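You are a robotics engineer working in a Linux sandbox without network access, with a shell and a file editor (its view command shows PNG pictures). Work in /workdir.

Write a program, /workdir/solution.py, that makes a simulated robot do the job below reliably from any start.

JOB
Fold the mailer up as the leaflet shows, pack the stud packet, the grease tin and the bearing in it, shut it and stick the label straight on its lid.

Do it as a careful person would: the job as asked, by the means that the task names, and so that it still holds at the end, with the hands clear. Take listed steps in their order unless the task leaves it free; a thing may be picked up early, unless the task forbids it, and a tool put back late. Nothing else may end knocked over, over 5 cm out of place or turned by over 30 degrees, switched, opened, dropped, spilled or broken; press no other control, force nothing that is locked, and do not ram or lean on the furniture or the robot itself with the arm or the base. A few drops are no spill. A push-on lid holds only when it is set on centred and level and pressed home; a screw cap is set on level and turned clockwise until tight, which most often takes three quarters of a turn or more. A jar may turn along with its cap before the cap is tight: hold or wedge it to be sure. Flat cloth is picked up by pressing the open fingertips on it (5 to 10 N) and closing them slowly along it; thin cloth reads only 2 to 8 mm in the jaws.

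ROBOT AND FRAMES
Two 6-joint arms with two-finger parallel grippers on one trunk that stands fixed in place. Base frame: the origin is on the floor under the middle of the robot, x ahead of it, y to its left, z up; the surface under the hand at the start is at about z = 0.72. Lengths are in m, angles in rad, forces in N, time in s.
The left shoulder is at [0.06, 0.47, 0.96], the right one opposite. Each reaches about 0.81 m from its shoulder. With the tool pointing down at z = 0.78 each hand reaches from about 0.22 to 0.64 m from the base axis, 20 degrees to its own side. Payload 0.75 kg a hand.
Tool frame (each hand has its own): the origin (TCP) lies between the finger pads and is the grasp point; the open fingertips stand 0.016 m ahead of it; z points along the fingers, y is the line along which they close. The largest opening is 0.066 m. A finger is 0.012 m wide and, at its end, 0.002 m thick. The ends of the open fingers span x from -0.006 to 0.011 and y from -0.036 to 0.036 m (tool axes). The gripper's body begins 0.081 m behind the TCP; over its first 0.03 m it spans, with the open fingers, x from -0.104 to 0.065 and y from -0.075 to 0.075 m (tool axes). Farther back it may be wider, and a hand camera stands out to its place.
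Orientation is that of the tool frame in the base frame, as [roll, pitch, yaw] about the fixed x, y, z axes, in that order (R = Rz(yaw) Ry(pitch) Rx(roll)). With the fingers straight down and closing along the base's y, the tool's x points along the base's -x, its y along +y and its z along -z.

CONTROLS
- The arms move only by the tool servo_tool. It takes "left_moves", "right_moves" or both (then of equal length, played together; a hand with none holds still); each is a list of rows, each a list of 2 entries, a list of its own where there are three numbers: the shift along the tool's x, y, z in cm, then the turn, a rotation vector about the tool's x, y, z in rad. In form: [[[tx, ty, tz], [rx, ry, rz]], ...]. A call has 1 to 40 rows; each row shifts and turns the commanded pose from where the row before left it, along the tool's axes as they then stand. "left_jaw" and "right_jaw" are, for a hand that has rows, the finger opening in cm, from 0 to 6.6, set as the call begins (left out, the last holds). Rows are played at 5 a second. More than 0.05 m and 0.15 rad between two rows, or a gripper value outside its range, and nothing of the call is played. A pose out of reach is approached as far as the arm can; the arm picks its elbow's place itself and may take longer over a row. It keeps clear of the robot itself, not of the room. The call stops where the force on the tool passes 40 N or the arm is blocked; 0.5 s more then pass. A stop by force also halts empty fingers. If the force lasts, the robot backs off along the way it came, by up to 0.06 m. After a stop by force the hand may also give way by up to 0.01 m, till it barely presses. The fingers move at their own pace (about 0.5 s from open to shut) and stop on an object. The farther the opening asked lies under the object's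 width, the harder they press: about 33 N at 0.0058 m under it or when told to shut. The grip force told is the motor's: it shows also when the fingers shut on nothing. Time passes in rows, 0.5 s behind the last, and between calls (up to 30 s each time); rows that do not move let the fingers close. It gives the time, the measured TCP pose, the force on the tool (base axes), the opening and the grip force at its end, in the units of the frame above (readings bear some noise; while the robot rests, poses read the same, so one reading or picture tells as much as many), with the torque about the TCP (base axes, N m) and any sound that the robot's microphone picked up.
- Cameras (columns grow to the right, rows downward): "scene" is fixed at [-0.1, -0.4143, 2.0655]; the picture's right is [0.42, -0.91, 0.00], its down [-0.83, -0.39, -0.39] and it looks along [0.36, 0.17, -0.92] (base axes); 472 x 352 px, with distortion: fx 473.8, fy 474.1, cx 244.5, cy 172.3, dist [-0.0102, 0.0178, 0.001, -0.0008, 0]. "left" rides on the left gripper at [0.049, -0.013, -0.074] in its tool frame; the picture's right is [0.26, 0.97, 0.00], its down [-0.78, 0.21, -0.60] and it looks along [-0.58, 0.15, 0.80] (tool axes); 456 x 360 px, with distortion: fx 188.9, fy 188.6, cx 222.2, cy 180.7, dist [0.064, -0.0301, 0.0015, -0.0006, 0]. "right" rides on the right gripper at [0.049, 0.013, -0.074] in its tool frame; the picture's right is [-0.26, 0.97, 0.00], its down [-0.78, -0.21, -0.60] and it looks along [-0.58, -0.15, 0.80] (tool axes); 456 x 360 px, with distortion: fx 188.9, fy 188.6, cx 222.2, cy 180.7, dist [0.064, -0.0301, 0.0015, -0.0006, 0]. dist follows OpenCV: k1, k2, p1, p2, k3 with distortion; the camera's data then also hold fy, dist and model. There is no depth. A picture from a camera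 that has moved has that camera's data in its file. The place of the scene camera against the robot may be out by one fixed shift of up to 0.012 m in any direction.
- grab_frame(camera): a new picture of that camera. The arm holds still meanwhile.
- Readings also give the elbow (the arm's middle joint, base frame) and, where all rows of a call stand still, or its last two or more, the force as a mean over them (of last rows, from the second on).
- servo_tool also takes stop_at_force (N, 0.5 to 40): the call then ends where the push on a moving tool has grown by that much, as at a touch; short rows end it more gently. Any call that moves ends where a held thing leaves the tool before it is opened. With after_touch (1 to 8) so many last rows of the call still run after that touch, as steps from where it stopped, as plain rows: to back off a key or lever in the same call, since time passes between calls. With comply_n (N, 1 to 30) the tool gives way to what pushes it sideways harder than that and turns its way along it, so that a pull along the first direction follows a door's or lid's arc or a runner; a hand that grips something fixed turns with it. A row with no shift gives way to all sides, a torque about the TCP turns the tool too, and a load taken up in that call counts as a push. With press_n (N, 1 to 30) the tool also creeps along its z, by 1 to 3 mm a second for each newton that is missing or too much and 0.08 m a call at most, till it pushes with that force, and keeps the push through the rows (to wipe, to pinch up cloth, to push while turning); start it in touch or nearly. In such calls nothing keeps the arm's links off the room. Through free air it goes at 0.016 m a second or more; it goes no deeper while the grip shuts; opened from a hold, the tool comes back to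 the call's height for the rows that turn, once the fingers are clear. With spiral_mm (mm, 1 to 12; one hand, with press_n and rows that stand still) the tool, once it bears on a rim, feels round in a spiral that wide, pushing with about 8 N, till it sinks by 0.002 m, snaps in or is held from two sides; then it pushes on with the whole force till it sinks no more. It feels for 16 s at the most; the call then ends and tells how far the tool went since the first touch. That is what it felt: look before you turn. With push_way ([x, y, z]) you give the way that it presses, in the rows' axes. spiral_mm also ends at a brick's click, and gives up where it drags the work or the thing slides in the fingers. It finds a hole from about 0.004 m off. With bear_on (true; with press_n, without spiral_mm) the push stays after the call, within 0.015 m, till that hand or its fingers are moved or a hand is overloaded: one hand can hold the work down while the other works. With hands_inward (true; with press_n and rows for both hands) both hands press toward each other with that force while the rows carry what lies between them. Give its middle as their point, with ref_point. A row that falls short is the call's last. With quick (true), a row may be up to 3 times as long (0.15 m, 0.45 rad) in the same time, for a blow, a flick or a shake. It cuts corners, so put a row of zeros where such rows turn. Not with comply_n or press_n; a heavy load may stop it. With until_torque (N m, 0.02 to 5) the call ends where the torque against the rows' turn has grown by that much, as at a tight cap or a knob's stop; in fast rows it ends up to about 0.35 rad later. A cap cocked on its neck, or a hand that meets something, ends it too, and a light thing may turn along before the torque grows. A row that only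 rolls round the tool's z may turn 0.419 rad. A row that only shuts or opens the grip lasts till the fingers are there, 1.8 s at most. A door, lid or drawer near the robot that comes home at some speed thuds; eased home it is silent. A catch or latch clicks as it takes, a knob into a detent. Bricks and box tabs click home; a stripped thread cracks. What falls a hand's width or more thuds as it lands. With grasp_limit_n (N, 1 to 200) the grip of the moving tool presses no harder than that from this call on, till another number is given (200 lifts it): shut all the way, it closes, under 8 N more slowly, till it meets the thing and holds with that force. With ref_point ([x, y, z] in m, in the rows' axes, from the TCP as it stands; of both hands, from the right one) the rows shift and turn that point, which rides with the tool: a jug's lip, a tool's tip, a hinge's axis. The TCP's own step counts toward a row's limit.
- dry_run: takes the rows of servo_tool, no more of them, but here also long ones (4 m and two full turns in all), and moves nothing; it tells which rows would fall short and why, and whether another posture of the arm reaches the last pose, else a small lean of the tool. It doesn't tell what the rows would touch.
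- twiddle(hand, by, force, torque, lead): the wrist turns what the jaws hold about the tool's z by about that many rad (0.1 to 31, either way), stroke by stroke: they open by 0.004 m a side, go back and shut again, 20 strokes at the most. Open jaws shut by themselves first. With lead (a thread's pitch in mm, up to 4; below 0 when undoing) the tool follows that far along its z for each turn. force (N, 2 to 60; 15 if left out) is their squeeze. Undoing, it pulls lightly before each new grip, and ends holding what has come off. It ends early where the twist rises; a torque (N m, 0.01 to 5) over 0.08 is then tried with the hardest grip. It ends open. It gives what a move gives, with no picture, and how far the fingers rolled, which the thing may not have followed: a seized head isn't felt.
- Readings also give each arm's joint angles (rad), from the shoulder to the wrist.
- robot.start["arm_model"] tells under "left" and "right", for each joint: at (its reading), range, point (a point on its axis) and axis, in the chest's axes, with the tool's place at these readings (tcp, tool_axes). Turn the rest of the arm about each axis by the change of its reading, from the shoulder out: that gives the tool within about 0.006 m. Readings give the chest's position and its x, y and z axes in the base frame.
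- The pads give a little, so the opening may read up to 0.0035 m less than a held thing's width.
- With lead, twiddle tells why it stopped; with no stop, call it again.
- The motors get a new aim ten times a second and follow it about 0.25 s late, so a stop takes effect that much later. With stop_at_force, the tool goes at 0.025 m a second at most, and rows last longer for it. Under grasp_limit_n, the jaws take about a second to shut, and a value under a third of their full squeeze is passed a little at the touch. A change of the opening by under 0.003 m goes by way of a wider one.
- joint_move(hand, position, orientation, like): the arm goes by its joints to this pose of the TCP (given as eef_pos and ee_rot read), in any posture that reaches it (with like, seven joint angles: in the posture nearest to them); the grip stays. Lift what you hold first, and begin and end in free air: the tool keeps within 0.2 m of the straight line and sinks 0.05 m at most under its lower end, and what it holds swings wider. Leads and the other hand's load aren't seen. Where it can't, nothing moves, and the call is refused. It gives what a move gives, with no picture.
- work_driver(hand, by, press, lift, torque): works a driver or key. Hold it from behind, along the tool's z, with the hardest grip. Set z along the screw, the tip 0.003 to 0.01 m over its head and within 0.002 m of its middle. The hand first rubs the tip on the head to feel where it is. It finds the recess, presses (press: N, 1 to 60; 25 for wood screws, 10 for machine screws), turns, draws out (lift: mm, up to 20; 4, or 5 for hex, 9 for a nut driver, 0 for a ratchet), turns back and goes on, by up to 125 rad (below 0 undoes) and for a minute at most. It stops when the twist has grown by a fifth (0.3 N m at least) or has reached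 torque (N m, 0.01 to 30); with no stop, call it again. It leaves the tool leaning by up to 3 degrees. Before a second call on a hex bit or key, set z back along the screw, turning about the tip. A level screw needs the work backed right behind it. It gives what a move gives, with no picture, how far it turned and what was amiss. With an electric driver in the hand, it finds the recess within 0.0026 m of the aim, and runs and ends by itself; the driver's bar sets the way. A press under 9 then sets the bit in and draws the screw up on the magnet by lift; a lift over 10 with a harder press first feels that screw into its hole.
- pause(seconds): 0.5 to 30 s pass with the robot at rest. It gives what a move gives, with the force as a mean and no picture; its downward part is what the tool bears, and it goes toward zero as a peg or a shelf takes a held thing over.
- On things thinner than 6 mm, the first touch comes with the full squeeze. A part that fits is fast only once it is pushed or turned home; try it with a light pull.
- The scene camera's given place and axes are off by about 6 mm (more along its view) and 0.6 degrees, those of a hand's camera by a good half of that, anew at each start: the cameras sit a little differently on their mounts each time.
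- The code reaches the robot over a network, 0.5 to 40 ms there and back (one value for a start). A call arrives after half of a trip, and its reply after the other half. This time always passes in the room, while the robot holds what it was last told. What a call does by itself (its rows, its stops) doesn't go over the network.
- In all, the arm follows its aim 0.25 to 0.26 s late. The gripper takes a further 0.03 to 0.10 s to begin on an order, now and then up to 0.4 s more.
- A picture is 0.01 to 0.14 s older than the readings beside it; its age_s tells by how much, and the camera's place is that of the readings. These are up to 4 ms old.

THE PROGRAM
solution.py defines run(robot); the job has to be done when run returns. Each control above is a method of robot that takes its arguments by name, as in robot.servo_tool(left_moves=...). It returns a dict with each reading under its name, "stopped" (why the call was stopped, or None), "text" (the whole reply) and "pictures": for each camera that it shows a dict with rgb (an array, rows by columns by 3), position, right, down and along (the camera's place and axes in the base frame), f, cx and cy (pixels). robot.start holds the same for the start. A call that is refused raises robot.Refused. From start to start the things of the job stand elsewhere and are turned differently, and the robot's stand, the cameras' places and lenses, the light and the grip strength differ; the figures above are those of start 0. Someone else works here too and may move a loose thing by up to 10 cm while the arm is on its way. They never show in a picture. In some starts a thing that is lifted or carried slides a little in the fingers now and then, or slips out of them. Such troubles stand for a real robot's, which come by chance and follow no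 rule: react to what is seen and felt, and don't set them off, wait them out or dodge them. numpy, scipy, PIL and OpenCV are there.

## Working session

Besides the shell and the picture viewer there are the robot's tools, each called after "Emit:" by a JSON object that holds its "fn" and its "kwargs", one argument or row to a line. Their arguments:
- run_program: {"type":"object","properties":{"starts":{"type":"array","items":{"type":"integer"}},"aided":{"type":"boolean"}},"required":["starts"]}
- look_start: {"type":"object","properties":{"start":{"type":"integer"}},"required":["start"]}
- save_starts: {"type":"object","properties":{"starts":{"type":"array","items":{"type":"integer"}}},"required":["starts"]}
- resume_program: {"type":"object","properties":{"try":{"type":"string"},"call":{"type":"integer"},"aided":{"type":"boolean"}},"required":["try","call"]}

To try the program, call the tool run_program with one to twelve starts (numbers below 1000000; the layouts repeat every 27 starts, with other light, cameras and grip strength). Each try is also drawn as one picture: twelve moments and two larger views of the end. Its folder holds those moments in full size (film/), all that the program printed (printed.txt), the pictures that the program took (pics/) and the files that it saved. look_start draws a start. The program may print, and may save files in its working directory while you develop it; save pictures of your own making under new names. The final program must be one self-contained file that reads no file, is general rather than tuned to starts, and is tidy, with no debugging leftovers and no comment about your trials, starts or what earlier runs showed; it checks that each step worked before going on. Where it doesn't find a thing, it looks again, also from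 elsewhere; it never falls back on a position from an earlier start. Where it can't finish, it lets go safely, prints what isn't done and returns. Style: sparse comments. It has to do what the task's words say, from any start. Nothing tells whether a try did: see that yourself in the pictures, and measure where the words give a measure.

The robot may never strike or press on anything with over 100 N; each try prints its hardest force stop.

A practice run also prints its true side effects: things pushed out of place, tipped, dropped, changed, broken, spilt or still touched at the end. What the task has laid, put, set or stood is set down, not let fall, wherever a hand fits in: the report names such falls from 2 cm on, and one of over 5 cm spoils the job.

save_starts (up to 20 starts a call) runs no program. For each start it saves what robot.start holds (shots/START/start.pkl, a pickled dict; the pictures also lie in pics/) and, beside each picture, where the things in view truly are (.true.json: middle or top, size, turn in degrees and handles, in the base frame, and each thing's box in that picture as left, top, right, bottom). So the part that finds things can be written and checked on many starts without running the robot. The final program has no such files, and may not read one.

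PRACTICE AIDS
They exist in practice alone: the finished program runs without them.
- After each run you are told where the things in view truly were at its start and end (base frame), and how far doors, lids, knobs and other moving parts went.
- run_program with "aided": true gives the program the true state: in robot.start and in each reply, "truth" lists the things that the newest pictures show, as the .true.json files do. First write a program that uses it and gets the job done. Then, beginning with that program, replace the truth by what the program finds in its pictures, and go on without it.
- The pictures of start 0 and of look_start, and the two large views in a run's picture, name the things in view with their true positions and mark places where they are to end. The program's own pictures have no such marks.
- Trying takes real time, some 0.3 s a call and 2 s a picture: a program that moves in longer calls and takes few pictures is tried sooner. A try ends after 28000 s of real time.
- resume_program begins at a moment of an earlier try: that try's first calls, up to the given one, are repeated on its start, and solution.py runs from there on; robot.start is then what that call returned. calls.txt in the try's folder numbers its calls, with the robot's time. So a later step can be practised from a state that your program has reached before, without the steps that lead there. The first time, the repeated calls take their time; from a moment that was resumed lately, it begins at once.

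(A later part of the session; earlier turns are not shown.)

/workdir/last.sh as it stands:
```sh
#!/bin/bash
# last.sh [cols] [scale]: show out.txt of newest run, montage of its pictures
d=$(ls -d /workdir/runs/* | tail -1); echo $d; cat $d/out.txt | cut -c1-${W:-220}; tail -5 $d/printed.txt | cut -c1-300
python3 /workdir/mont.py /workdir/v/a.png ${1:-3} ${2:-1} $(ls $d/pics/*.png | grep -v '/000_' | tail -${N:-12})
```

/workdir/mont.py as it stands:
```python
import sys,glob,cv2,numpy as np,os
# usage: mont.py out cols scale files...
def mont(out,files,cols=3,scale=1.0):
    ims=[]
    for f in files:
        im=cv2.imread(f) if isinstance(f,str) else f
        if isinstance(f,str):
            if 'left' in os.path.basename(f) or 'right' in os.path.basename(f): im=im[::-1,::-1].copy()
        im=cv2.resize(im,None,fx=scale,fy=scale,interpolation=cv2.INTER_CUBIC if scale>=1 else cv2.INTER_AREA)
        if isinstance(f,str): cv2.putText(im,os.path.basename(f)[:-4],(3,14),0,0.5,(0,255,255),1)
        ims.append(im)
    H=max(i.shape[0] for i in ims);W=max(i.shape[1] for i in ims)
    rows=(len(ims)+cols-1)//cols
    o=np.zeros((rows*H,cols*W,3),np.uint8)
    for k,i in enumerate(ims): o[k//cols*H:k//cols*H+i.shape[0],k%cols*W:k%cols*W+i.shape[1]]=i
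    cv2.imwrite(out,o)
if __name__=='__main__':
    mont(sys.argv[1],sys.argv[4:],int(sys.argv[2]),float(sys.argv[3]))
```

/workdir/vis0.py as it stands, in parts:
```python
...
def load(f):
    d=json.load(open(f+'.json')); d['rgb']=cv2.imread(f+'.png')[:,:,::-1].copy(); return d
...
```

Emit:
{"fn": "run_program", "kwargs": {
  "starts": [2],
  "aided": true
}}

```text
start 2: the program crashed; ended at 94 s after 35 calls; force stops 0; side effects: none; picture: runs/010_start2/film.png
truly, at the start (base frame, m): mailer middle [0.304, -0.015, 0.721], turned -96.0 degrees; stud packet middle [0.252, 0.296, 0.728], turned -146.0 degrees; mailer inside top [0.308, -0.015, 0.723], turned -96.0 degrees; grease tin middle [0.475, 0.259, 0.728], turned -122.0 degrees; bearing middle [0.42, 0.137, 0.728], turned 145.0 degrees; label middle [0.411, -0.496, 0.795], turned -84.0 degrees; mailer right back ear middle [0.373, -0.131, 0.721], turned to 0.0 degrees (shut 90.0, open 0.0); mailer right lid wing middle [0.455, -0.131, 0.721], turned to 0.0 degrees (shut 90.0, open 0.0); mailer right wall top middle [0.288, -0.167, 0.721], turned to -0.0 degrees (shut 90.0, open 0.0); mailer right inner wall middle [0.284, -0.2, 0.721], turned to -0.0 degrees (shut 90.0, open 0.0); mailer right outer wall middle [0.291, -0.133, 0.721], turned to -0.0 degrees (shut 90.0, open 0.0); mailer back wall middle [0.386, -0.024, 0.721], turned to -0.0 degrees (shut 90.0, open 0.0); mailer left inner wall middle [0.324, 0.17, 0.721], turned to -0.0 degrees (shut 90.0, open 0.0); mailer lid middle [0.466, -0.032, 0.721], turned to -0.0 degrees (shut 90.0, open 0.0); mailer left wall top middle [0.321, 0.137, 0.721], turned to -0.0 degrees (shut 90.0, open 0.0); mailer right front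 ear middle [0.213, -0.113, 0.721], turned to -0.0 degrees (shut 90.0, open 0.0)
truly, at the end (base frame, m): mailer middle [0.306, -0.019, 0.722], turned -96.0 degrees; stud packet middle [0.252, 0.296, 0.728], turned -146.0 degrees; mailer inside top [0.31, -0.02, 0.723], turned -96.0 degrees; grease tin middle [0.475, 0.259, 0.728], turned -122.0 degrees; bearing middle [0.42, 0.137, 0.728], turned 145.0 degrees; label middle [0.411, -0.496, 0.795], turned -84.0 degrees; mailer right front ear middle [0.214, -0.117, 0.722], turned to 0.0 degrees (shut 90.0, open 0.0); mailer left outer wall middle [0.319, 0.099, 0.722], turned to -0.0 degrees (shut 90.0, open 0.0); mailer right outer wall middle [0.293, -0.137, 0.722], turned to -0.0 degrees (shut 90.0, open 0.0); mailer right wall top middle [0.289, -0.171, 0.722], turned to 0.0 degrees (shut 90.0, open 0.0); mailer left front ear middle [0.238, 0.097, 0.722], turned to 0.0 degrees (shut 90.0, open 0.0); mailer front wall middle [0.225, -0.01, 0.722], turned to 0.0 degrees (shut 90.0, open 0.0); mailer left wall top middle [0.323, 0.133, 0.722], turned to -0.0 degrees (shut 90.0, open 0.0); mailer right inner wall middle [0.285, -0.204, 0.722], turned to 0.0 degrees (shut 90.0, open 0.0); mailer left back ear middle [0.398, 0.079, 0.722], turned to 0.1 degrees (shut 90.0, open 0.0); mailer back wall middle [0.387, -0.028, 0.722], turned to -0.0 degrees (shut 90.0, open 0.0)
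truly, parts that move: mailer right back ear turns from 90 (shut) to 0 (open) degrees: 0 at the start, 0 to 0 on the way, 0 at the end; mailer right lid wing turns from 90 (shut) to 0 (open) degrees: 0 at the start, 0 to 0 on the way, 0 at the end; mailer right wall top turns from 90 (shut) to 0 (open) degrees: -0 at the start, -0 to -0 on the way, 0 at the end; mailer right inner wall turns from 90 (shut) to 0 (open) degrees: -0 at the start, -0 to -0 on the way, 0 at the end; mailer right outer wall turns from 90 (shut) to 0 (open) degrees: -0 at the start, -0 to -0 on the way, -0 at the end; mailer back wall turns from 90 (shut) to 0 (open) degrees: -0 at the start, -0 to -0 on the way, -0 at the end; mailer left inner wall turns from 90 (shut) to 0 (open) degrees: -0 at the start, -0 to -0 on the way, -0 at the end; mailer lid turns from 90 (shut) to 0 (open) degrees: -0 at the start, -0 to -0 on the way, 0 at the end
Traceback (most recent call last):
  File "solution.py", line 10, in run
    g.go((*hold,10,*L),arc(h,0,ln+5,0,R,10,o),pace=10)
    ~~~~^^^^^^^^^^^^^^^^^^^^^^^^^^^^^^^^^^^^^^^^^^^^^^
  File "/workdir/dev0.py", line 25, in go
    return s.move({a:[placed(s.box,p) for p in np.atleast_2d(np.array(P,float))] for a,P in ((s.left,L),(s.right,R)) if P is not None},pace,{a:j for a,j in ((s.left,jl),(s.right,jr)) if j is not None},**k)
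           ~~~~~~^^^^^^^^^^^^^^^^^^^^^^^^^^^^^^^^^^^^^^^^^^^^^^^^^^^^^^^^^^^^^^^^^^^^^^^^^^^^^^^^^^^^^^^^^^^^^^^^^^^^^^^^^^^^^^^^^^^^^^^^^^^^^^^^^^^^^^^^^^^^^^^^^^^^^^^^^^^^^^^^^^^^^^^^^^^^^^^^^^^^^^^^^^^^
  File "/workdir/src/a_core.py", line 224, in move
    raise Failed(reply["stopped"] or "a hand fell short of its aim")
a_core.Failed: a hand fell short of its aim
```

```bash
cd /workdir; ./last.sh
```

```text
/workdir/runs/010_start2
#1 M[0 0 0]   
#2 M[0 0 0]   
#5 L(-50.0 150.0 -6.0) e(0.9 4.3 9.1) F[-3 -6  8] R(120.9 170.0 3.2) e(-1.1 0.4 1.9) F[ 3 -4  3] M[2 2 0]   
#6 L(-46.0 150.0 -6.0) e(-1.2 6.1 9.0) F[-5 -4  7] M[3 3 0]   
#7 R(114.9 170.0 7.1) e(1.0 0.2 0.8) F[ 4 -4  2] M[3 3 0]   
#8 R(114.2 170.0 12.5) e(1.7 0.8 0.1) F[ 0  1 -3] M[ 3  3 -1]   
#9 R(112.2 170.0 20.1) e(2.5 -0.8 -1.4) F[ 0 -1 -3] M[ 3  3 -1]   
#10 R(104.4 170.0 33.7) e(2.0 0.4 -1.5) F[ 1  0 -2] M[ 4  3 -1]   
#11 R(92.4 170.0 43.7) e(0.6 0.3 -0.3) F[ 3 -4  1] M[ 4  3 -1]   
#12 R(131.9 170.0 27.3) e(1.3 -0.0 -0.3) F[-1  1  1] M[ 4  3 -1]   
#14 R(82.0 170.0 42.5) e(0.8 0.5 0.9) F[ 4 -3  1] M[ 4  3 -1]   
#15 R(144.0 170.0 24.1) e(-0.0 -0.1 0.2) F[0 0 1] M[ 4  3 -1]   
#17 R(61.5 170.0 37.0) e(0.0 0.9 0.5) F[ 5 -5  1] M[ 4  3 -1]   
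#18 R(144.0 170.0 24.1) e(0.9 0.3 0.2) F[-1  1  1] M[ 4  3 -1]   
#20 R(61.5 170.0 37.0) e(1.6 1.1 0.4) F[ 5 -4  2] M[ 4  3 -1]   
#21 R(144.0 170.0 24.1) e(-0.5 1.0 0.5) F[-1  0  1] M[ 4  3 -1]   
#23 R(46.5 170.0 22.0) e(0.5 2.6 1.2) F[ 4 -4  2] M[ 4  3 -1]   
#24 R(144.0 170.0 24.1) e(-0.0 0.8 1.7) F[-1  0  2] M[ 4  3 -1]   
#26 R(41.6 170.0 8.6) e(0.3 1.8 0.4) F[ 5 -4  2] M[ 5  4 -1]   
#27 R(144.0 170.0 24.1) e(-0.6 1.3 0.7) F[-2  1  2] M[ 5  4 -1]   
#29 R(41.6 170.0 8.6) e(0.6 1.3 0.4) F[ 5 -3  2] M[ 5  4 -1]   
#30 R(144.0 170.0 24.1) e(-1.6 1.1 1.1) F[0 0 1] M[ 5  4 -1]   
#31 M[ 5  4 -1]   
  pic right M[ 5  4 -1] 
#33 L(-50.0 150.0 100.0) e(-0.0 -0.6 -1.6) F[ 1  0 -2] R(150.0 170.0 100.0) e(0.0 0.7 -3.2) F[ 0 -2 -3] M[4 2 0]   
#35 L(-45.0 -10.0 10.0) e(-0.0 -0.1 11.0) F[-2 -3  3] R(123.9 -75.0 14.7) e(1.7 -0.4 12.3) F[0 0 2] M[4 2 0]   {'right hand out of reach, approached as far as the arm can': "row 3 (row 3: the arm would meet the robot's b
    return s.move({a:[placed(s.box,p) for p in np.atleast_2d(np.array(P,float))] for a,P in ((s.left,L),(s.right,R)) if P is not None},pace,{a:j for a,j in ((s.left,jl),(s.right,jr)) if j is not None},**k)
           ~~~~~~^^^^^^^^^^^^^^^^^^^^^^^^^^^^^^^^^^^^^^^^^^^^^^^^^^^^^^^^^^^^^^^^^^^^^^^^^^^^^^^^^^^^^^^^^^^^^^^^^^^^^^^^^^^^^^^^^^^^^^^^^^^^^^^^^^^^^^^^^^^^^^^^^^^^^^^^^^^^^^^^^^^^^^^^^^^^^^^^^^^^^^^^^^^^
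  File "/workdir/src/a_core.py", line 224, in move
    raise Failed(reply["stopped"] or "a hand fell short of its aim")
a_core.Failed: a hand fell short of its aim
```

```bash
cd /workdir && ls && cat src/a_core.py
```

```text
__pycache__
blank0.py
cal007.pkl
calx.pkl
dev0.py
fiterr.py
fiterr2.py
fitff.py
kin0.py
last.sh
lib0.py
mkcal.py
mont.py
pics
runs
shots
solution.py
src
start0
v
vis0.py
"""Fold the mailer, pack it, shut it and label it.

Lengths are in mm and z counts from the table top. A hand's pose is
(x, y, z, lean_x, lean_y, spin): where its fingertips are, how far the fingers
lean from straight down toward x and y, and their turn about the vertical, in degrees.
"""
import cv2
import numpy as np
from scipy.ndimage import gaussian_filter1d, map_coordinates
from scipy.optimize import least_squares

TABLE = 720.0
TIP = np.array([2.5, 0.0, 16.0])
JOINTS = [0, 1, 3, 4, 5, 6]
FRICTION = np.array([5.0, 11.0, 7.5, 3.5, 3.0, 5.0]) / 1000
DOWN = np.diag([-1.0, 1.0, -1.0])
# Spread of an arm's errors: joint zeros, base shift and tilt, link lengths, camera shift and turn.
SPREAD = np.r_[[0.015] * 3, [0.05] * 3, [5.0] * 3, [0.006] * 2, [3.0] * 2, [4.0] * 3, [0.006] * 3]


class Failed(Exception):
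    pass


def turn(vector):
    return cv2.Rodrigues(np.asarray(vector, float))[0]


def turn_of(rotation):
    skew = np.array([rotation[2, 1] - rotation[1, 2], rotation[0, 2] - rotation[2, 0], rotation[1, 0] - rotation[0, 1]])
    if np.trace(rotation) > 2.9999:
        return skew / 2
    return cv2.Rodrigues(np.ascontiguousarray(rotation))[0].ravel()


def frame(position=(0, 0, 0), rotation=np.eye(3)):
    result = np.eye(4)
    result[:3, :3], result[:3, 3] = rotation, position
    return result


def flat(x, y, yaw):
    return frame((x, y, 0), turn((0, 0, np.radians(yaw))))


def nudge(six):
    return frame(six[:3], turn(six[3:]))


def inverse(a):
    return frame(-a[:3, 3] @ a[:3, :3], a[:3, :3].T)


def carry(a, points):
    return np.asarray(points, float) @ a[:3, :3].T + a[:3, 3]


def heading(degrees):
    return np.array([np.cos(np.radians(degrees)), np.sin(np.radians(degrees))])


def bearing(vector):
    return np.degrees(np.arctan2(vector[1], vector[0]))


def wrap(degrees, period=360):
    return (degrees + period / 2) % period - period / 2


def pose_frame(pose):
    lean_x, lean_y, spin = np.radians(pose[3:])
    return frame(pose[:3], turn((lean_y, -lean_x, 0)) @ turn((0, 0, spin)) @ DOWN)


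def placed(place, pose):
    """A pose given in the axes of a thing at place = (x, y, yaw), in the table's axes."""
    a = flat(*place)
    return np.r_[carry(a, pose[:3]), a[:2, :2] @ pose[3:5], pose[5] + place[2]]


def relative(place, pose):
    a = inverse(flat(*place))
    return np.r_[carry(a, pose[:3]), a[:2, :2] @ pose[3:5], pose[5] - place[2]]


class Arm:
    """One arm's kinematics, its calibrated errors and what it was last told."""

    def __init__(self, name, start):
        model = start["arm_model"][name]
        chest = np.array(start["chest position"]) * 1000 - (0, 0, TABLE)
        self.name = name
        self.side = -1 if name == "left" else 1
        self.zero = np.array(model["at"])[JOINTS]
        self.limits = np.array(model["range"])[JOINTS]
        self.points = np.array(model["point"])[JOINTS] * 1000 + chest
        axes = np.array(model["axis"])[JOINTS]
        self.axes = axes / np.linalg.norm(axes, axis=1)[:, None]
        u, _, v = np.linalg.svd(np.array(model["tool_axes"]).T)
        self.home = frame(np.array(model["tcp"]) * 1000 + chest, u @ v)
        self.errors = np.zeros(len(SPREAD))
        self.read(start)
        self.restart()

    def chain(self, q):
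        a, points, axes = np.eye(4), [], []
        for point, axis, angle in zip(self.points, self.axes, q - self.zero):
            points.append(carry(a, point))
            axes.append(a[:3, :3] @ axis)
            rotation = turn(axis * angle)
            a = a @ frame(point - rotation @ point, rotation)
        return a @ self.home, np.array(points), np.array(axes)

    def tool(self, q, errors=None):
        """Where the tool truly is at these joint readings."""
        e = self.errors if errors is None else errors
        a, p, _ = self.chain(q + e[:6])
        a[:3, 3] += (e[11] * (p[2] - p[1]) + e[12] * (p[4] - p[2])) / 300 - p[1]
        return frame(p[1] + e[6:9], turn((e[9], e[10], 0))) @ a

    def solve(self, goal, q, errors=None):
        q = q.copy()
        for _ in range(40):
            a = self.tool(q, errors)
            miss = np.r_[goal[:3, 3] - a[:3, 3], 300 * turn_of(goal[:3, :3] @ a[:3, :3].T)]
            if np.abs(miss).max() < 0.03:
                break
            _, points, axes = self.chain(q)
            jacobian = np.hstack([np.cross(axes, a[:3, 3] - points), 300 * axes])
            step = np.linalg.solve(jacobian @ jacobian.T + 20 * np.eye(6), jacobian @ miss)
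            q = np.clip(q + step / max(1, np.abs(step).max() / 0.3), *self.limits.T)
        return q, np.abs(miss).max()

    def joints_for(self, pose, q):
        return self.solve(pose_frame(pose) @ frame(-TIP), q)

    def sag(self, q):
        a, p, axes = self.chain(q)
        wrist = np.cross(axes, p[4] - p)[:, 2]
        tool = np.cross(axes, a[:3, 3] - p)[:, 2]
        return (wrist * (0, 25, 34, 0, 0, 0) + tool * (0, 16, 6, 20, 0, 0)) * 1e-6

    def read(self, reply):
        roll, pitch, yaw = reply[self.name + "_ee_rot"]
        rotation = turn((0, 0, yaw)) @ turn((0, pitch, 0)) @ turn((roll, 0, 0))
        self.reading = frame(np.array(reply[self.name + "_eef_pos"]) * 1000 - (0, 0, TABLE), rotation)
        angles = np.array(reply[self.name + "_joint angles"])[JOINTS]
        self.q = self.solve(self.reading, angles, 0 * SPREAD)[0]
        self.force = np.array(reply[self.name + "_ft_force"])
        self.opening = reply[self.name + "_opening"] * 1000

    def restart(self):
        """Take the measured pose as the commanded one."""
        self.command = self.reading
        self.aim_q = self.q
        self.way = np.zeros(6)
        self.trim = np.zeros(6)
        self.aim = self.pose()

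    def pose(self):
        a = self.tool(self.q) @ frame(TIP)
        lean = a[:2, 2] * np.arccos(np.clip(-a[2, 2], -1, 1)) / max(np.hypot(*a[:2, 2]), 1e-9)
        spin = bearing(-turn((-lean[1], lean[0], 0)) @ a[:3, 0])
        near = np.degrees(self.side * (self.q[0] - self.q[5]))
        return np.r_[a[:3, 3], np.degrees(lean), near + wrap(spin - near)]

    def row_to(self, q):
        """The row that brings the soft joints to q, leading them by their sag and friction."""
        self.way = np.clip(self.way + (q - self.aim_q) / 0.001, -1, 1)
        self.aim_q = q
        goal = self.chain(q + self.sag(q) + FRICTION * self.way + self.trim)[0]
        step = inverse(self.command) @ goal
        self.command = goal
        return [(step[:3, 3] / 10).tolist(), turn_of(step[:3, :3]).tolist()]


class Hands:
    """Moves both arms along paths of poses."""

    def __init__(self, robot):
        self.robot = robot
        self.left, self.right = self.arms = [Arm(name, robot.start) for name in ("left", "right")]
        self.reply = robot.start

    def call(self, control, **arguments):
        self.reply = getattr(self.robot, control)(**arguments)
        for arm in self.arms:
            arm.read(self.reply)
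        return self.reply

    def plan(self, paths, pace):
        """Poses and joints row by row, in step for all the arms given."""
        plans = {arm: [(arm.aim, arm.aim_q)] for arm in paths}
        for leg in range(max(map(len, paths.values()))):
            ends = {arm: (plans[arm][-1][0], path[min(leg, len(path) - 1)]) for arm, path in paths.items()}
            count = max(max(np.linalg.norm((b - a)[:3]) / pace, np.linalg.norm((b - a)[3:]) / 6.5, 1) for a, b in ends.values())
            for arm, (a, b) in ends.items():
                for pose in np.linspace(a, b, int(np.ceil(count)) + 1)[1:]:
                    q, miss = arm.joints_for(pose, plans[arm][-1][1])
                    if miss > 2:
                        raise Failed(f"the {arm.name} hand can't reach {np.round(pose)}")
                    plans[arm].append((pose, q))
        return {arm: rows[1:] for arm, rows in plans.items()}

    def move(self, paths, pace=30, jaws=None, **options):
        """Follow the paths at pace mm a row. Tells whether a stop that was asked for ended it."""
        jaws = jaws or {}
        paths = {arm: np.atleast_2d(np.array(path, float)) for arm, path in {**{a: a.aim for a in jaws}, **paths}.items()}
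        plans = self.plan(paths, pace)
        options.update({arm.name + "_jaw": opening / 10 for arm, opening in jaws.items()})
        for first in range(0, max(map(len, plans.values())), 40):
            for arm, rows in plans.items():
                options[arm.name + "_moves"] = moves = []
                for pose, q in rows[first:first + 40]:
                    arm.trim *= np.exp(-np.abs(q - arm.aim_q) / 0.2)
                    arm.aim = pose
                    moves.append(arm.row_to(q))
            reply = self.call("servo_tool", **options)
            if reply["stopped"] or "short" in reply["text"]:
                for arm in plans:
                    arm.restart()
                if reply["stopped"] and "stop_at_force" in options:
                    return True
                raise Failed(reply["stopped"] or "a hand fell short of its aim")
        return False

    def settle(self, arm, within=0.8, tries=3):
        """Trim the command until the fingertips are at their aim."""
        for _ in range(tries):
            if np.linalg.norm((arm.pose() - arm.aim)[:3]) < within:
                break
            miss = arm.aim_q - arm.q
            wrong = np.abs(miss) > (0.001, 0.001, 0.0015, 0.003, 0.003, 0.01)
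            arm.trim += miss * (wrong & (miss * arm.way > 0))
            arm.way = np.where(wrong, np.sign(miss), arm.way)
            self.move({arm: arm.aim})

    def anchor(self, arm, pose):
        """Go to a pose by an absolute order, so that the commanded pose is known."""
        q = self.plan({arm: np.array([pose], float)}, 60)[arm][-1][1]
        goal = arm.chain(q)[0]
        angles = [np.arctan2(goal[2, 1], goal[2, 2]), -np.arcsin(goal[2, 0]), np.arctan2(goal[1, 0], goal[0, 0])]
        self.call("joint_move", hand=arm.name, position=((goal[:3, 3] + (0, 0, TABLE)) / 1000).tolist(),
                  orientation=[float(a) for a in angles], like=np.insert(q, 2, 0).tolist())
        arm.restart()
        if not self.reply["stopped"]:
            arm.command, arm.aim, arm.aim_q = goal, np.array(pose, float), q
```

```bash
cd /workdir && cat dev0.py && cat solution.py && cat last.sh && cat mont.py && cat blank0.py && cat vis0.py
```

```text
import sys,pickle,re; sys.path.insert(0,'/workdir/src')
from a_core import *
np.set_printoptions(suppress=True,precision=1,linewidth=200)
def f(v): return '('+' '.join(f'{x:.1f}' for x in v)+')'
class Dev(Hands):
    def __init__(s,robot,st):
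        sys.stdout=open('out.txt','w',buffering=1)
        super().__init__(robot); s.n=0; s.quiet=False
        cal=pickle.load(open('/workdir/calx.pkl','rb'))
        for a in s.arms: a.errors=cal[st,a.name]; a.restart()
        m=[t for t in robot.start['truth'] if t['name']=='mailer'][0]; s.box=np.array([m['centre'][0]*1000,m['centre'][1]*1000,m['yaw']])
    def call(s,control,**k):
        r=super().call(control,**k); s.n+=1
        extra={a:b for a,b in r.items() if not a.startswith(('left_','right_','chest','text','time','truth','pictures','stopped','left joints','right joints','stops so'))}
        if not s.quiet or extra or r['stopped']:
            print(f"#{s.n}",*[f"{a.name[0].upper()}{f(relative(s.box,a.aim)[:3])} e{f((relative(s.box,a.pose())-relative(s.box,a.aim))[:3])} F{np.round(a.force@flat(*s.box)[:3,:3]).astype(int)}" for a in s.arms if a.name+'_moves' in k],s.ang(r),r['stopped'] or '',extra or '')
        return r
    def ang(s,r):
        T={t['name']:t for t in r.get('truth',[])}; m=T.get('mailer')
        if m: s.tb=np.array([m['centre'][0]*1000,m['centre'][1]*1000,m['yaw']])
        return (f"M{np.round(relative(s.box,np.r_[s.tb[:2],0,0,0,s.tb[2]])[[0,1,5]]).astype(int)}{'t%d'%m['tilt'] if m['tilt'] else ''} " if m else '')+' '.join(''.join(w[0] for w in n.split()[1:])+f"={t['now']:.0f}" for n,t in sorted(T.items()) if abs(t.get('now',0))>0.6)
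    def pic(s,c):
        r=s.robot.grab_frame(camera=c); s.n+=1; print('  pic',c,s.ang(r)); return r['pictures'][c]
    def go(s,L=None,R=None,pace=30,jl=None,jr=None,**k):
        return s.move({a:[placed(s.box,p) for p in np.atleast_2d(np.array(P,float))] for a,P in ((s.left,L),(s.right,R)) if P is not None},pace,{a:j for a,j in ((s.left,jl),(s.right,jr)) if j is not None},**k)
def low(pose,opening):
    """pose of the hand such that the lower fingertip's inner edge is at pose[:3]"""
    pose=np.array(pose,float); y=pose_frame(pose)[:3,1]; y=y*np.sign(y[2]); pose[:3]+=y*opening/2; return pose
def arc(h,az,r,angles,O,dz=0,o=0):
    n=heading(az); P=[np.r_[np.array(h[:2])+n*r*np.cos(np.radians(a)),1.5+r*np.sin(np.radians(a))+dz,O] for a in np.atleast_1d(angles)]
    return [low(p,o) for p in P] if o else P
import sys; sys.path.insert(0,'/workdir')
from dev0 import *
def run(robot):
    g=Dev(robot,2)
    g.anchor(g.left,(300,100,200,0,0,0)); g.anchor(g.right,(300,-200,200,0,0,0))
    L=(30,0,90); R=(-15,0,90); o=25
    for hold,h,ln in (((-50,150),(77,170),51),((-45,-10),(85,-75),46)):
        g.quiet=True
        g.go((*hold,50,*L),arc(h,0,ln+5,0,R,50,o),jl=0,jr=o)
        g.go((*hold,10,*L),arc(h,0,ln+5,0,R,10,o),pace=10)
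        g.quiet=False
        g.go((*hold,-6,*L),arc(h,0,ln+5,0,R,-1.5,o),pace=5)
        g.go((hold[0]+4,hold[1],-6,*L),pace=5); h=(h[0]+5,h[1])
        for a in (3,10,20,40,60): g.go(R=arc(h,0,ln-6,[a-5,a] if a>10 else a,R,0,o),pace=5)
        g.go(R=arc(h,0,ln+15,[60,20],R,0,o))
        for top in (90,120,120,150,170,170) if ln>50 else (170,):
            g.quiet=True
            g.go(R=arc(h,0,ln+8,0,R,2),jr=0)
            g.quiet=False
            g.go(R=arc(h,0,ln,range(15,91,15),R,-10)+arc(h,0,ln-10,range(90,top+1,10),R),pace=10)
            g.go(R=arc(h,0,ln-10,range(top,89,-15),R)+arc(h,0,ln+15,[50,20],R),pace=15)
        g.call('pause',seconds=30)
        g.pic('right')
        g.go((*hold,100,*L),(150,h[1],100,*R))
#!/bin/bash
# last.sh [cols] [scale]: show out.txt of newest run, montage of its pictures
d=$(ls -d /workdir/runs/* | tail -1); echo $d; cat $d/out.txt | cut -c1-${W:-220}; tail -5 $d/printed.txt | cut -c1-300
python3 /workdir/mont.py /workdir/v/a.png ${1:-3} ${2:-1} $(ls $d/pics/*.png | grep -v '/000_' | tail -${N:-12})
import sys,glob,cv2,numpy as np,os
# usage: mont.py out cols scale files...
def mont(out,files,cols=3,scale=1.0):
    ims=[]
    for f in files:
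        im=cv2.imread(f) if isinstance(f,str) else f
        if isinstance(f,str):
            if 'left' in os.path.basename(f) or 'right' in os.path.basename(f): im=im[::-1,::-1].copy()
        im=cv2.resize(im,None,fx=scale,fy=scale,interpolation=cv2.INTER_CUBIC if scale>=1 else cv2.INTER_AREA)
        if isinstance(f,str): cv2.putText(im,os.path.basename(f)[:-4],(3,14),0,0.5,(0,255,255),1)
        ims.append(im)
    H=max(i.shape[0] for i in ims);W=max(i.shape[1] for i in ims)
    rows=(len(ims)+cols-1)//cols
    o=np.zeros((rows*H,cols*W,3),np.uint8)
    for k,i in enumerate(ims): o[k//cols*H:k//cols*H+i.shape[0],k%cols*W:k%cols*W+i.shape[1]]=i
    cv2.imwrite(out,o)
if __name__=='__main__':
    mont(sys.argv[1],sys.argv[4:],int(sys.argv[2]),float(sys.argv[3]))
from vis0 import *
from scipy.ndimage import map_coordinates, gaussian_filter1d
from scipy.optimize import least_squares
HALF=np.array([(0,-101),(7,-104),(10,-111.4),(85,-111.4),(105,-110),(130,-96),(130,-55),(130,-51.5),(149.3,-51.5),(149.3,-47),(216,-44),(216,-12),(216,12),(216,44),(149.3,47),(149.3,51.5),(130,51.5),(130,55),(130,96),(105,110),(85,111.5),(77,113),(90,117),(105,126),(118,139),(128,154),(128,186),(77,205),(77,212.7),(71,212.7),(71,245),(65,259),(51,265),(0,265)],float)
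SKIP={0,1,6,8,11,14,16,20,27,28}
def samples(half,step=5):
    P=[];N=[];I=[];F=[]
    for i,(a,b) in enumerate(zip(HALF,HALF[1:])):
        if i in SKIP: continue
        n=max(1,int(np.linalg.norm(b-a)/step)); a,b=half[i],half[i+1]; t=(b-a)/np.linalg.norm(b-a)
        for k in range(n):
            f=(k+.5)/n
            for s in (1,-1): P.append((a+(b-a)*f)*[s,1]);N.append([t[1]*s,-t[0]]);I.append(i)
    return np.array(P)/1000,np.array(N),np.array(I)
def apply(T,x):
    D=np.eye(4);D[:3,:3]=Rot.from_rotvec(x[3:]).as_matrix();D[:3,3]=x[:3];return T@D
def measure(p,T,half,w):
    P,N,I=samples(half)
    z=np.where(((T[:2,3]-P)*N).sum(1)>0,0,0.003); X=np.c_[P,z]
    u=proj(p,T,X); t=proj(p,T,X+np.c_[-N[:,1],N[:,0],z*0]*.001)-u; n=np.c_[t[:,1],-t[:,0]]; n/=np.linalg.norm(n,axis=1)[:,None]+1e-9
    n*=np.sign(((proj(p,T,X+np.c_[N,z*0]*.001)-u)*n).sum(1))[:,None]
    s=np.arange(-w-7,w+7.1,.5); g=u[:,None]+n[:,None]*s[None,:,None]
    c=[map_coordinates(p['rgb'][...,k].astype(float),[g[...,1],g[...,0]],order=1) for k in range(3)]
    blue=(c[2]>1.35*c[0]+8); tab=(c[0]>c[2]*1.05)&(c[0]>70)
    d=gaussian_filter1d(c[0],1.5,axis=1,order=1)
    ok=(np.roll(blue,6,1)|np.roll(blue,12,1))&np.roll(tab,-6,1); ok[:,:14]=0;ok[:,-14:]=0
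    k=np.argmax(d*ok,1); r=np.arange(len(k)); k=np.clip(k,1,len(s)-2)
    a,b,e=d[r,k-1],d[r,k],d[r,k+1]; good=ok[r,k]&(b>3)&(b>=a)&(b>=e)
    off=s[k]+.5*.5*(a-e)/(a-2*b+e-1e-9)
    return good,z,u+n*off[:,None],n
def fit(p,T,half=HALF,ws=(25,15,8,4,3)):
    T0=T;x=np.zeros(6);P,N,I=samples(half)
    for w in ws:
        good,z,m,n=measure(p,T,half,w); X=np.c_[P,z][good]
        f=lambda x:np.r_[((proj(p,apply(T0,x),X)-m[good])*n[good]).sum(1),x/np.r_[[.02]*3,[.1]*3]]
        r=least_squares(f,x,loss='cauchy',f_scale=max(.4,w/8)); x=r.x; T=apply(T0,x)
    return T,x,(good,z,m,n),np.median(np.abs(r.fun[:-6])) if good.any() else 9,np.sqrt(np.diag(np.linalg.inv(r.jac.T@r.jac)))
import json,cv2,numpy as np
from scipy.spatial.transform import Rotation as Rot
def load(f):
    d=json.load(open(f+'.json')); d['rgb']=cv2.imread(f+'.png')[:,:,::-1].copy(); return d
def KD(p): return np.array([[p['f'],0,p['cx']],[0,p.get('fy',p['f']),p['cy']],[0,0,1]]),np.array(p.get('dist',[0]*5),float)
def camT(p):
    T=np.eye(4); U,_,V=np.linalg.svd(np.array([p['right'],p['down'],p['along']]).T); T[:3,:3]=U@V; T[:3,3]=p['position']; return T
def proj(p,T,X):
    Y=(X-T[:3,3])@T[:3,:3]; x=Y[...,0]/Y[...,2]; y=Y[...,1]/Y[...,2]
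    K,d=KD(p); r=np.minimum(x*x+y*y,3.0); k=1+d[0]*r+d[1]*r*r+d[4]*r**3
    xd=x*k+2*d[2]*x*y+d[3]*(r+2*x*x); yd=y*k+d[2]*(r+2*y*y)+2*d[3]*x*y
    o=np.stack([K[0,0]*xd+K[0,2],K[1,1]*yd+K[1,2]],-1); o[Y[...,2]<0.01]=-1e4
    return o
def boxT(x,y,yaw,z=0.72):
    T=np.eye(4);T[:3,:3]=Rot.from_euler('z',yaw,degrees=True).as_matrix();T[:3,3]=[x,y,z];return T
def ortho(p,T,B,z=0.003,s=2.5,u=(-240,240),v=(-140,290)):
    U,V=np.meshgrid(np.arange(u[0],u[1],1/s),np.arange(v[1],v[0],-1/s))
    X=np.stack([U/1000,V/1000,U*0+z],-1)@B[:3,:3].T+B[:3,3]
    m=proj(p,T,X).astype(np.float32)
    return cv2.remap(p['rgb'],m[...,0],m[...,1],cv2.INTER_CUBIC)
```

View /workdir/start0/pics/000_scene.png

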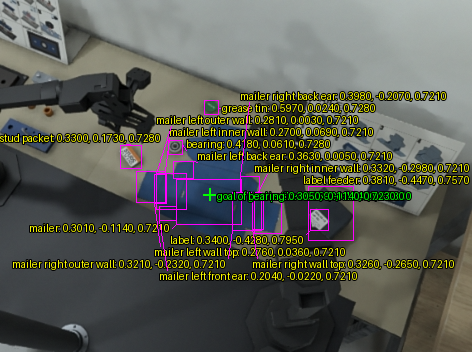

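```bash
cd /workdir && ls v runs pics shots/0 shots/0/pics && python3 -c "
import json
d=json.load(open('shots/2/pics/000_scene.true.json'))
for t in (d if isinstance(d,list) else d.get('things',d)): print(t)
"; cat runs/010_start2/printed.txt | head -40; cat runs/010_start2/out.txt | head -30
```

```text
pics:

runs:
003_start0
004_start0
005_start22
006_start2
007_start2
007_start6
008_start2
009_start2
010_start2

shots/0:
pics
start.pkl

shots/0/pics:
000_left.json
000_left.png
000_left.true.json
000_right.json
000_right.png
000_right.true.json
000_scene.json
000_scene.png
000_scene.true.json

v:
a.png
all0.png
all1.png
all2.png
b.png
r0.png
s0.png
{'name': 'mailer', 'centre': [0.304, -0.015, 0.721], 'size': [0.176, 0.103, 0.003], 'yaw': -96.0, 'tilt': 0, 'foot_top_z': [0.72, 0.723], 'box': [190, 169, 246, 214]}
{'name': 'stud packet', 'centre': [0.252, 0.296, 0.728], 'size': [0.07, 0.036, 0.016], 'yaw': -146.0, 'tilt': 0, 'foot_top_z': [0.72, 0.736], 'box': [127, 166, 140, 186]}
{'name': 'mailer inside', 'top': [0.308, -0.015, 0.723], 'size': [0.132, 0.076], 'yaw': -96.0}
{'name': 'grease tin', 'centre': [0.475, 0.259, 0.728], 'size': [0.045, 0.045, 0.016], 'yaw': -122.0, 'tilt': 0, 'foot_top_z': [0.72, 0.736], 'box': [162, 123, 174, 135]}
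{'name': 'bearing', 'centre': [0.42, 0.137, 0.728], 'size': [0.042, 0.042, 0.016], 'yaw': 145.0, 'tilt': 0, 'foot_top_z': [0.72, 0.736], 'box': [186, 145, 197, 157]}
{'name': 'label', 'centre': [0.411, -0.496, 0.795], 'size': [0.05, 0.075, 0.0], 'yaw': -84.0, 'tilt': 0, 'foot_top_z': [0.795, 0.796], 'box': [354, 188, 371, 209]}
{'name': 'mailer right back ear', 'centre': [0.373, -0.131, 0.721], 'handles': [[0.367, -0.147, 0.721]], 'moves': 'turns', 'axis': [-0.99, 0.11, 0.0], 'pivot': [0.377, -0.108, 0.721], 'now': 0.0, 'shut_open': [90.0, 0.0], 'box': [245, 175, 262, 192]}
{'name': 'mailer right lid wing', 'centre': [0.455, -0.131, 0.721], 'handles': [[0.463, -0.154, 0.721]], 'moves': 'turns', 'axis': [-0.99, 0.11, 0.0], 'pivot': [0.456, -0.109, 0.721], 'now': 0.0, 'shut_open': [90.0, 0.0], 'box': [251, 157, 271, 173]}
{'name': 'mailer right wall top', 'centre': [0.288, -0.167, 0.721], 'moves': 'turns', 'axis': [-0.99, 0.11, 0.0], 'pivot': [0.288, -0.163, 0.721], 'now': -0.0, 'shut_open': [90.0, 0.0], 'box': [249, 196, 263, 221]}
{'name': 'mailer right inner wall', 'centre': [0.284, -0.2, 0.721], 'handles': [[0.282, -0.222, 0.721]], 'moves': 'turns', 'axis': [-0.99, 0.11, 0.0], 'pivot': [0.288, -0.17, 0.721], 'now': -0.0, 'shut_open': [90.0, 0.0], 'box': [251, 197, 278, 227]}
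{'name': 'mailer right outer wall', 'centre': [0.291, -0.133, 0.721], 'moves': 'turns', 'axis': [-0.99, 0.11, 0.0], 'pivot': [0.295, -0.103, 0.721], 'now': -0.0, 'shut_open': [90.0, 0.0], 'box': [234, 189, 262, 221]}
{'name': 'mailer back wall', 'centre': [0.386, -0.024, 0.721], 'moves': 'turns', 'axis': [-0.11, -0.99, 0.0], 'pivot': [0.355, -0.021, 0.721], 'now': -0.0, 'shut_open': [90.0, 0.0], 'box': [204, 156, 253, 188]}
{'name': 'mailer left inner wall', 'centre': [0.324, 0.17, 0.721], 'handles': [[0.326, 0.192, 0.721]], 'moves': 'turns', 'axis': [0.99, -0.11, 0.0], 'pivot': [0.321, 0.14, 0.721], 'now': -0.0, 'shut_open': [90.0, 0.0], 'box': [161, 157, 187, 185]}
{'name': 'mailer lid', 'centre': [0.466, -0.032, 0.721], 'moves': 'turns', 'axis': [-0.11, -0.99, 0.0], 'pivot': [0.416, -0.027, 0.721], 'now': -0.0, 'shut_open': [90.0, 0.0], 'box': [214, 137, 259, 173]}
{'name': 'mailer left wall top', 'centre': [0.321, 0.137, 0.721], 'moves': 'turns', 'axis': [0.99, -0.11, 0.0], 'pivot': [0.32, 0.133, 0.721], 'now': -0.0, 'shut_open': [90.0, 0.0], 'box': [174, 163, 188, 186]}
{'name': 'mailer right front ear', 'centre': [0.213, -0.113, 0.721], 'handles': [[0.215, -0.131, 0.721]], 'moves': 'turns', 'axis': [-0.99, 0.11, 0.0], 'pivot': [0.213, -0.091, 0.721], 'now': -0.0, 'shut_open': [90.0, 0.0], 'box': [227, 214, 244, 228]}
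Traceback (most recent call last):
  File "solution.py", line 10, in run
    g.go((*hold,10,*L),arc(h,0,ln+5,0,R,10,o),pace=10)
    ~~~~^^^^^^^^^^^^^^^^^^^^^^^^^^^^^^^^^^^^^^^^^^^^^^
  File "/workdir/dev0.py", line 25, in go
    return s.move({a:[placed(s.box,p) for p in np.atleast_2d(np.array(P,float))] for a,P in ((s.left,L),(s.right,R)) if P is not None},pace,{a:j for a,j in ((s.left,jl),(s.right,jr)) if j is not None},**k)
           ~~~~~~^^^^^^^^^^^^^^^^^^^^^^^^^^^^^^^^^^^^^^^^^^^^^^^^^^^^^^^^^^^^^^^^^^^^^^^^^^^^^^^^^^^^^^^^^^^^^^^^^^^^^^^^^^^^^^^^^^^^^^^^^^^^^^^^^^^^^^^^^^^^^^^^^^^^^^^^^^^^^^^^^^^^^^^^^^^^^^^^^^^^^^^^^^^^
  File "/workdir/src/a_core.py", line 224, in move
    raise Failed(reply["stopped"] or "a hand fell short of its aim")
a_core.Failed: a hand fell short of its aim
#1 M[0 0 0]   
#2 M[0 0 0]   
#5 L(-50.0 150.0 -6.0) e(0.9 4.3 9.1) F[-3 -6  8] R(120.9 170.0 3.2) e(-1.1 0.4 1.9) F[ 3 -4  3] M[2 2 0]   
#6 L(-46.0 150.0 -6.0) e(-1.2 6.1 9.0) F[-5 -4  7] M[3 3 0]   
#7 R(114.9 170.0 7.1) e(1.0 0.2 0.8) F[ 4 -4  2] M[3 3 0]   
#8 R(114.2 170.0 12.5) e(1.7 0.8 0.1) F[ 0  1 -3] M[ 3  3 -1]   
#9 R(112.2 170.0 20.1) e(2.5 -0.8 -1.4) F[ 0 -1 -3] M[ 3  3 -1]   
#10 R(104.4 170.0 33.7) e(2.0 0.4 -1.5) F[ 1  0 -2] M[ 4  3 -1]   
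#11 R(92.4 170.0 43.7) e(0.6 0.3 -0.3) F[ 3 -4  1] M[ 4  3 -1]   
#12 R(131.9 170.0 27.3) e(1.3 -0.0 -0.3) F[-1  1  1] M[ 4  3 -1]   
#14 R(82.0 170.0 42.5) e(0.8 0.5 0.9) F[ 4 -3  1] M[ 4  3 -1]   
#15 R(144.0 170.0 24.1) e(-0.0 -0.1 0.2) F[0 0 1] M[ 4  3 -1]   
#17 R(61.5 170.0 37.0) e(0.0 0.9 0.5) F[ 5 -5  1] M[ 4  3 -1]   
#18 R(144.0 170.0 24.1) e(0.9 0.3 0.2) F[-1  1  1] M[ 4  3 -1]   
#20 R(61.5 170.0 37.0) e(1.6 1.1 0.4) F[ 5 -4  2] M[ 4  3 -1]   
#21 R(144.0 170.0 24.1) e(-0.5 1.0 0.5) F[-1  0  1] M[ 4  3 -1]   
#23 R(46.5 170.0 22.0) e(0.5 2.6 1.2) F[ 4 -4  2] M[ 4  3 -1]   
#24 R(144.0 170.0 24.1) e(-0.0 0.8 1.7) F[-1  0  2] M[ 4  3 -1]   
#26 R(41.6 170.0 8.6) e(0.3 1.8 0.4) F[ 5 -4  2] M[ 5  4 -1]   
#27 R(144.0 170.0 24.1) e(-0.6 1.3 0.7) F[-2  1  2] M[ 5  4 -1]   
#29 R(41.6 170.0 8.6) e(0.6 1.3 0.4) F[ 5 -3  2] M[ 5  4 -1]   
#30 R(144.0 170.0 24.1) e(-1.6 1.1 1.1) F[0 0 1] M[ 5  4 -1]   
#31 M[ 5  4 -1]   
  pic right M[ 5  4 -1] 
#33 L(-50.0 150.0 100.0) e(-0.0 -0.6 -1.6) F[ 1  0 -2] R(150.0 170.0 100.0) e(0.0 0.7 -3.2) F[ 0 -2 -3] M[4 2 0]   
#35 L(-45.0 -10.0 10.0) e(-0.0 -0.1 11.0) F[-2 -3  3] R(123.9 -75.0 14.7) e(1.7 -0.4 12.3) F[0 0 2] M[4 2 0]   {'right hand out of reach, approached as far as the arm can': "row 3 (row 3: the arm would meet the robot's body; short by 0.004 m and 0.0 rad)"}
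```

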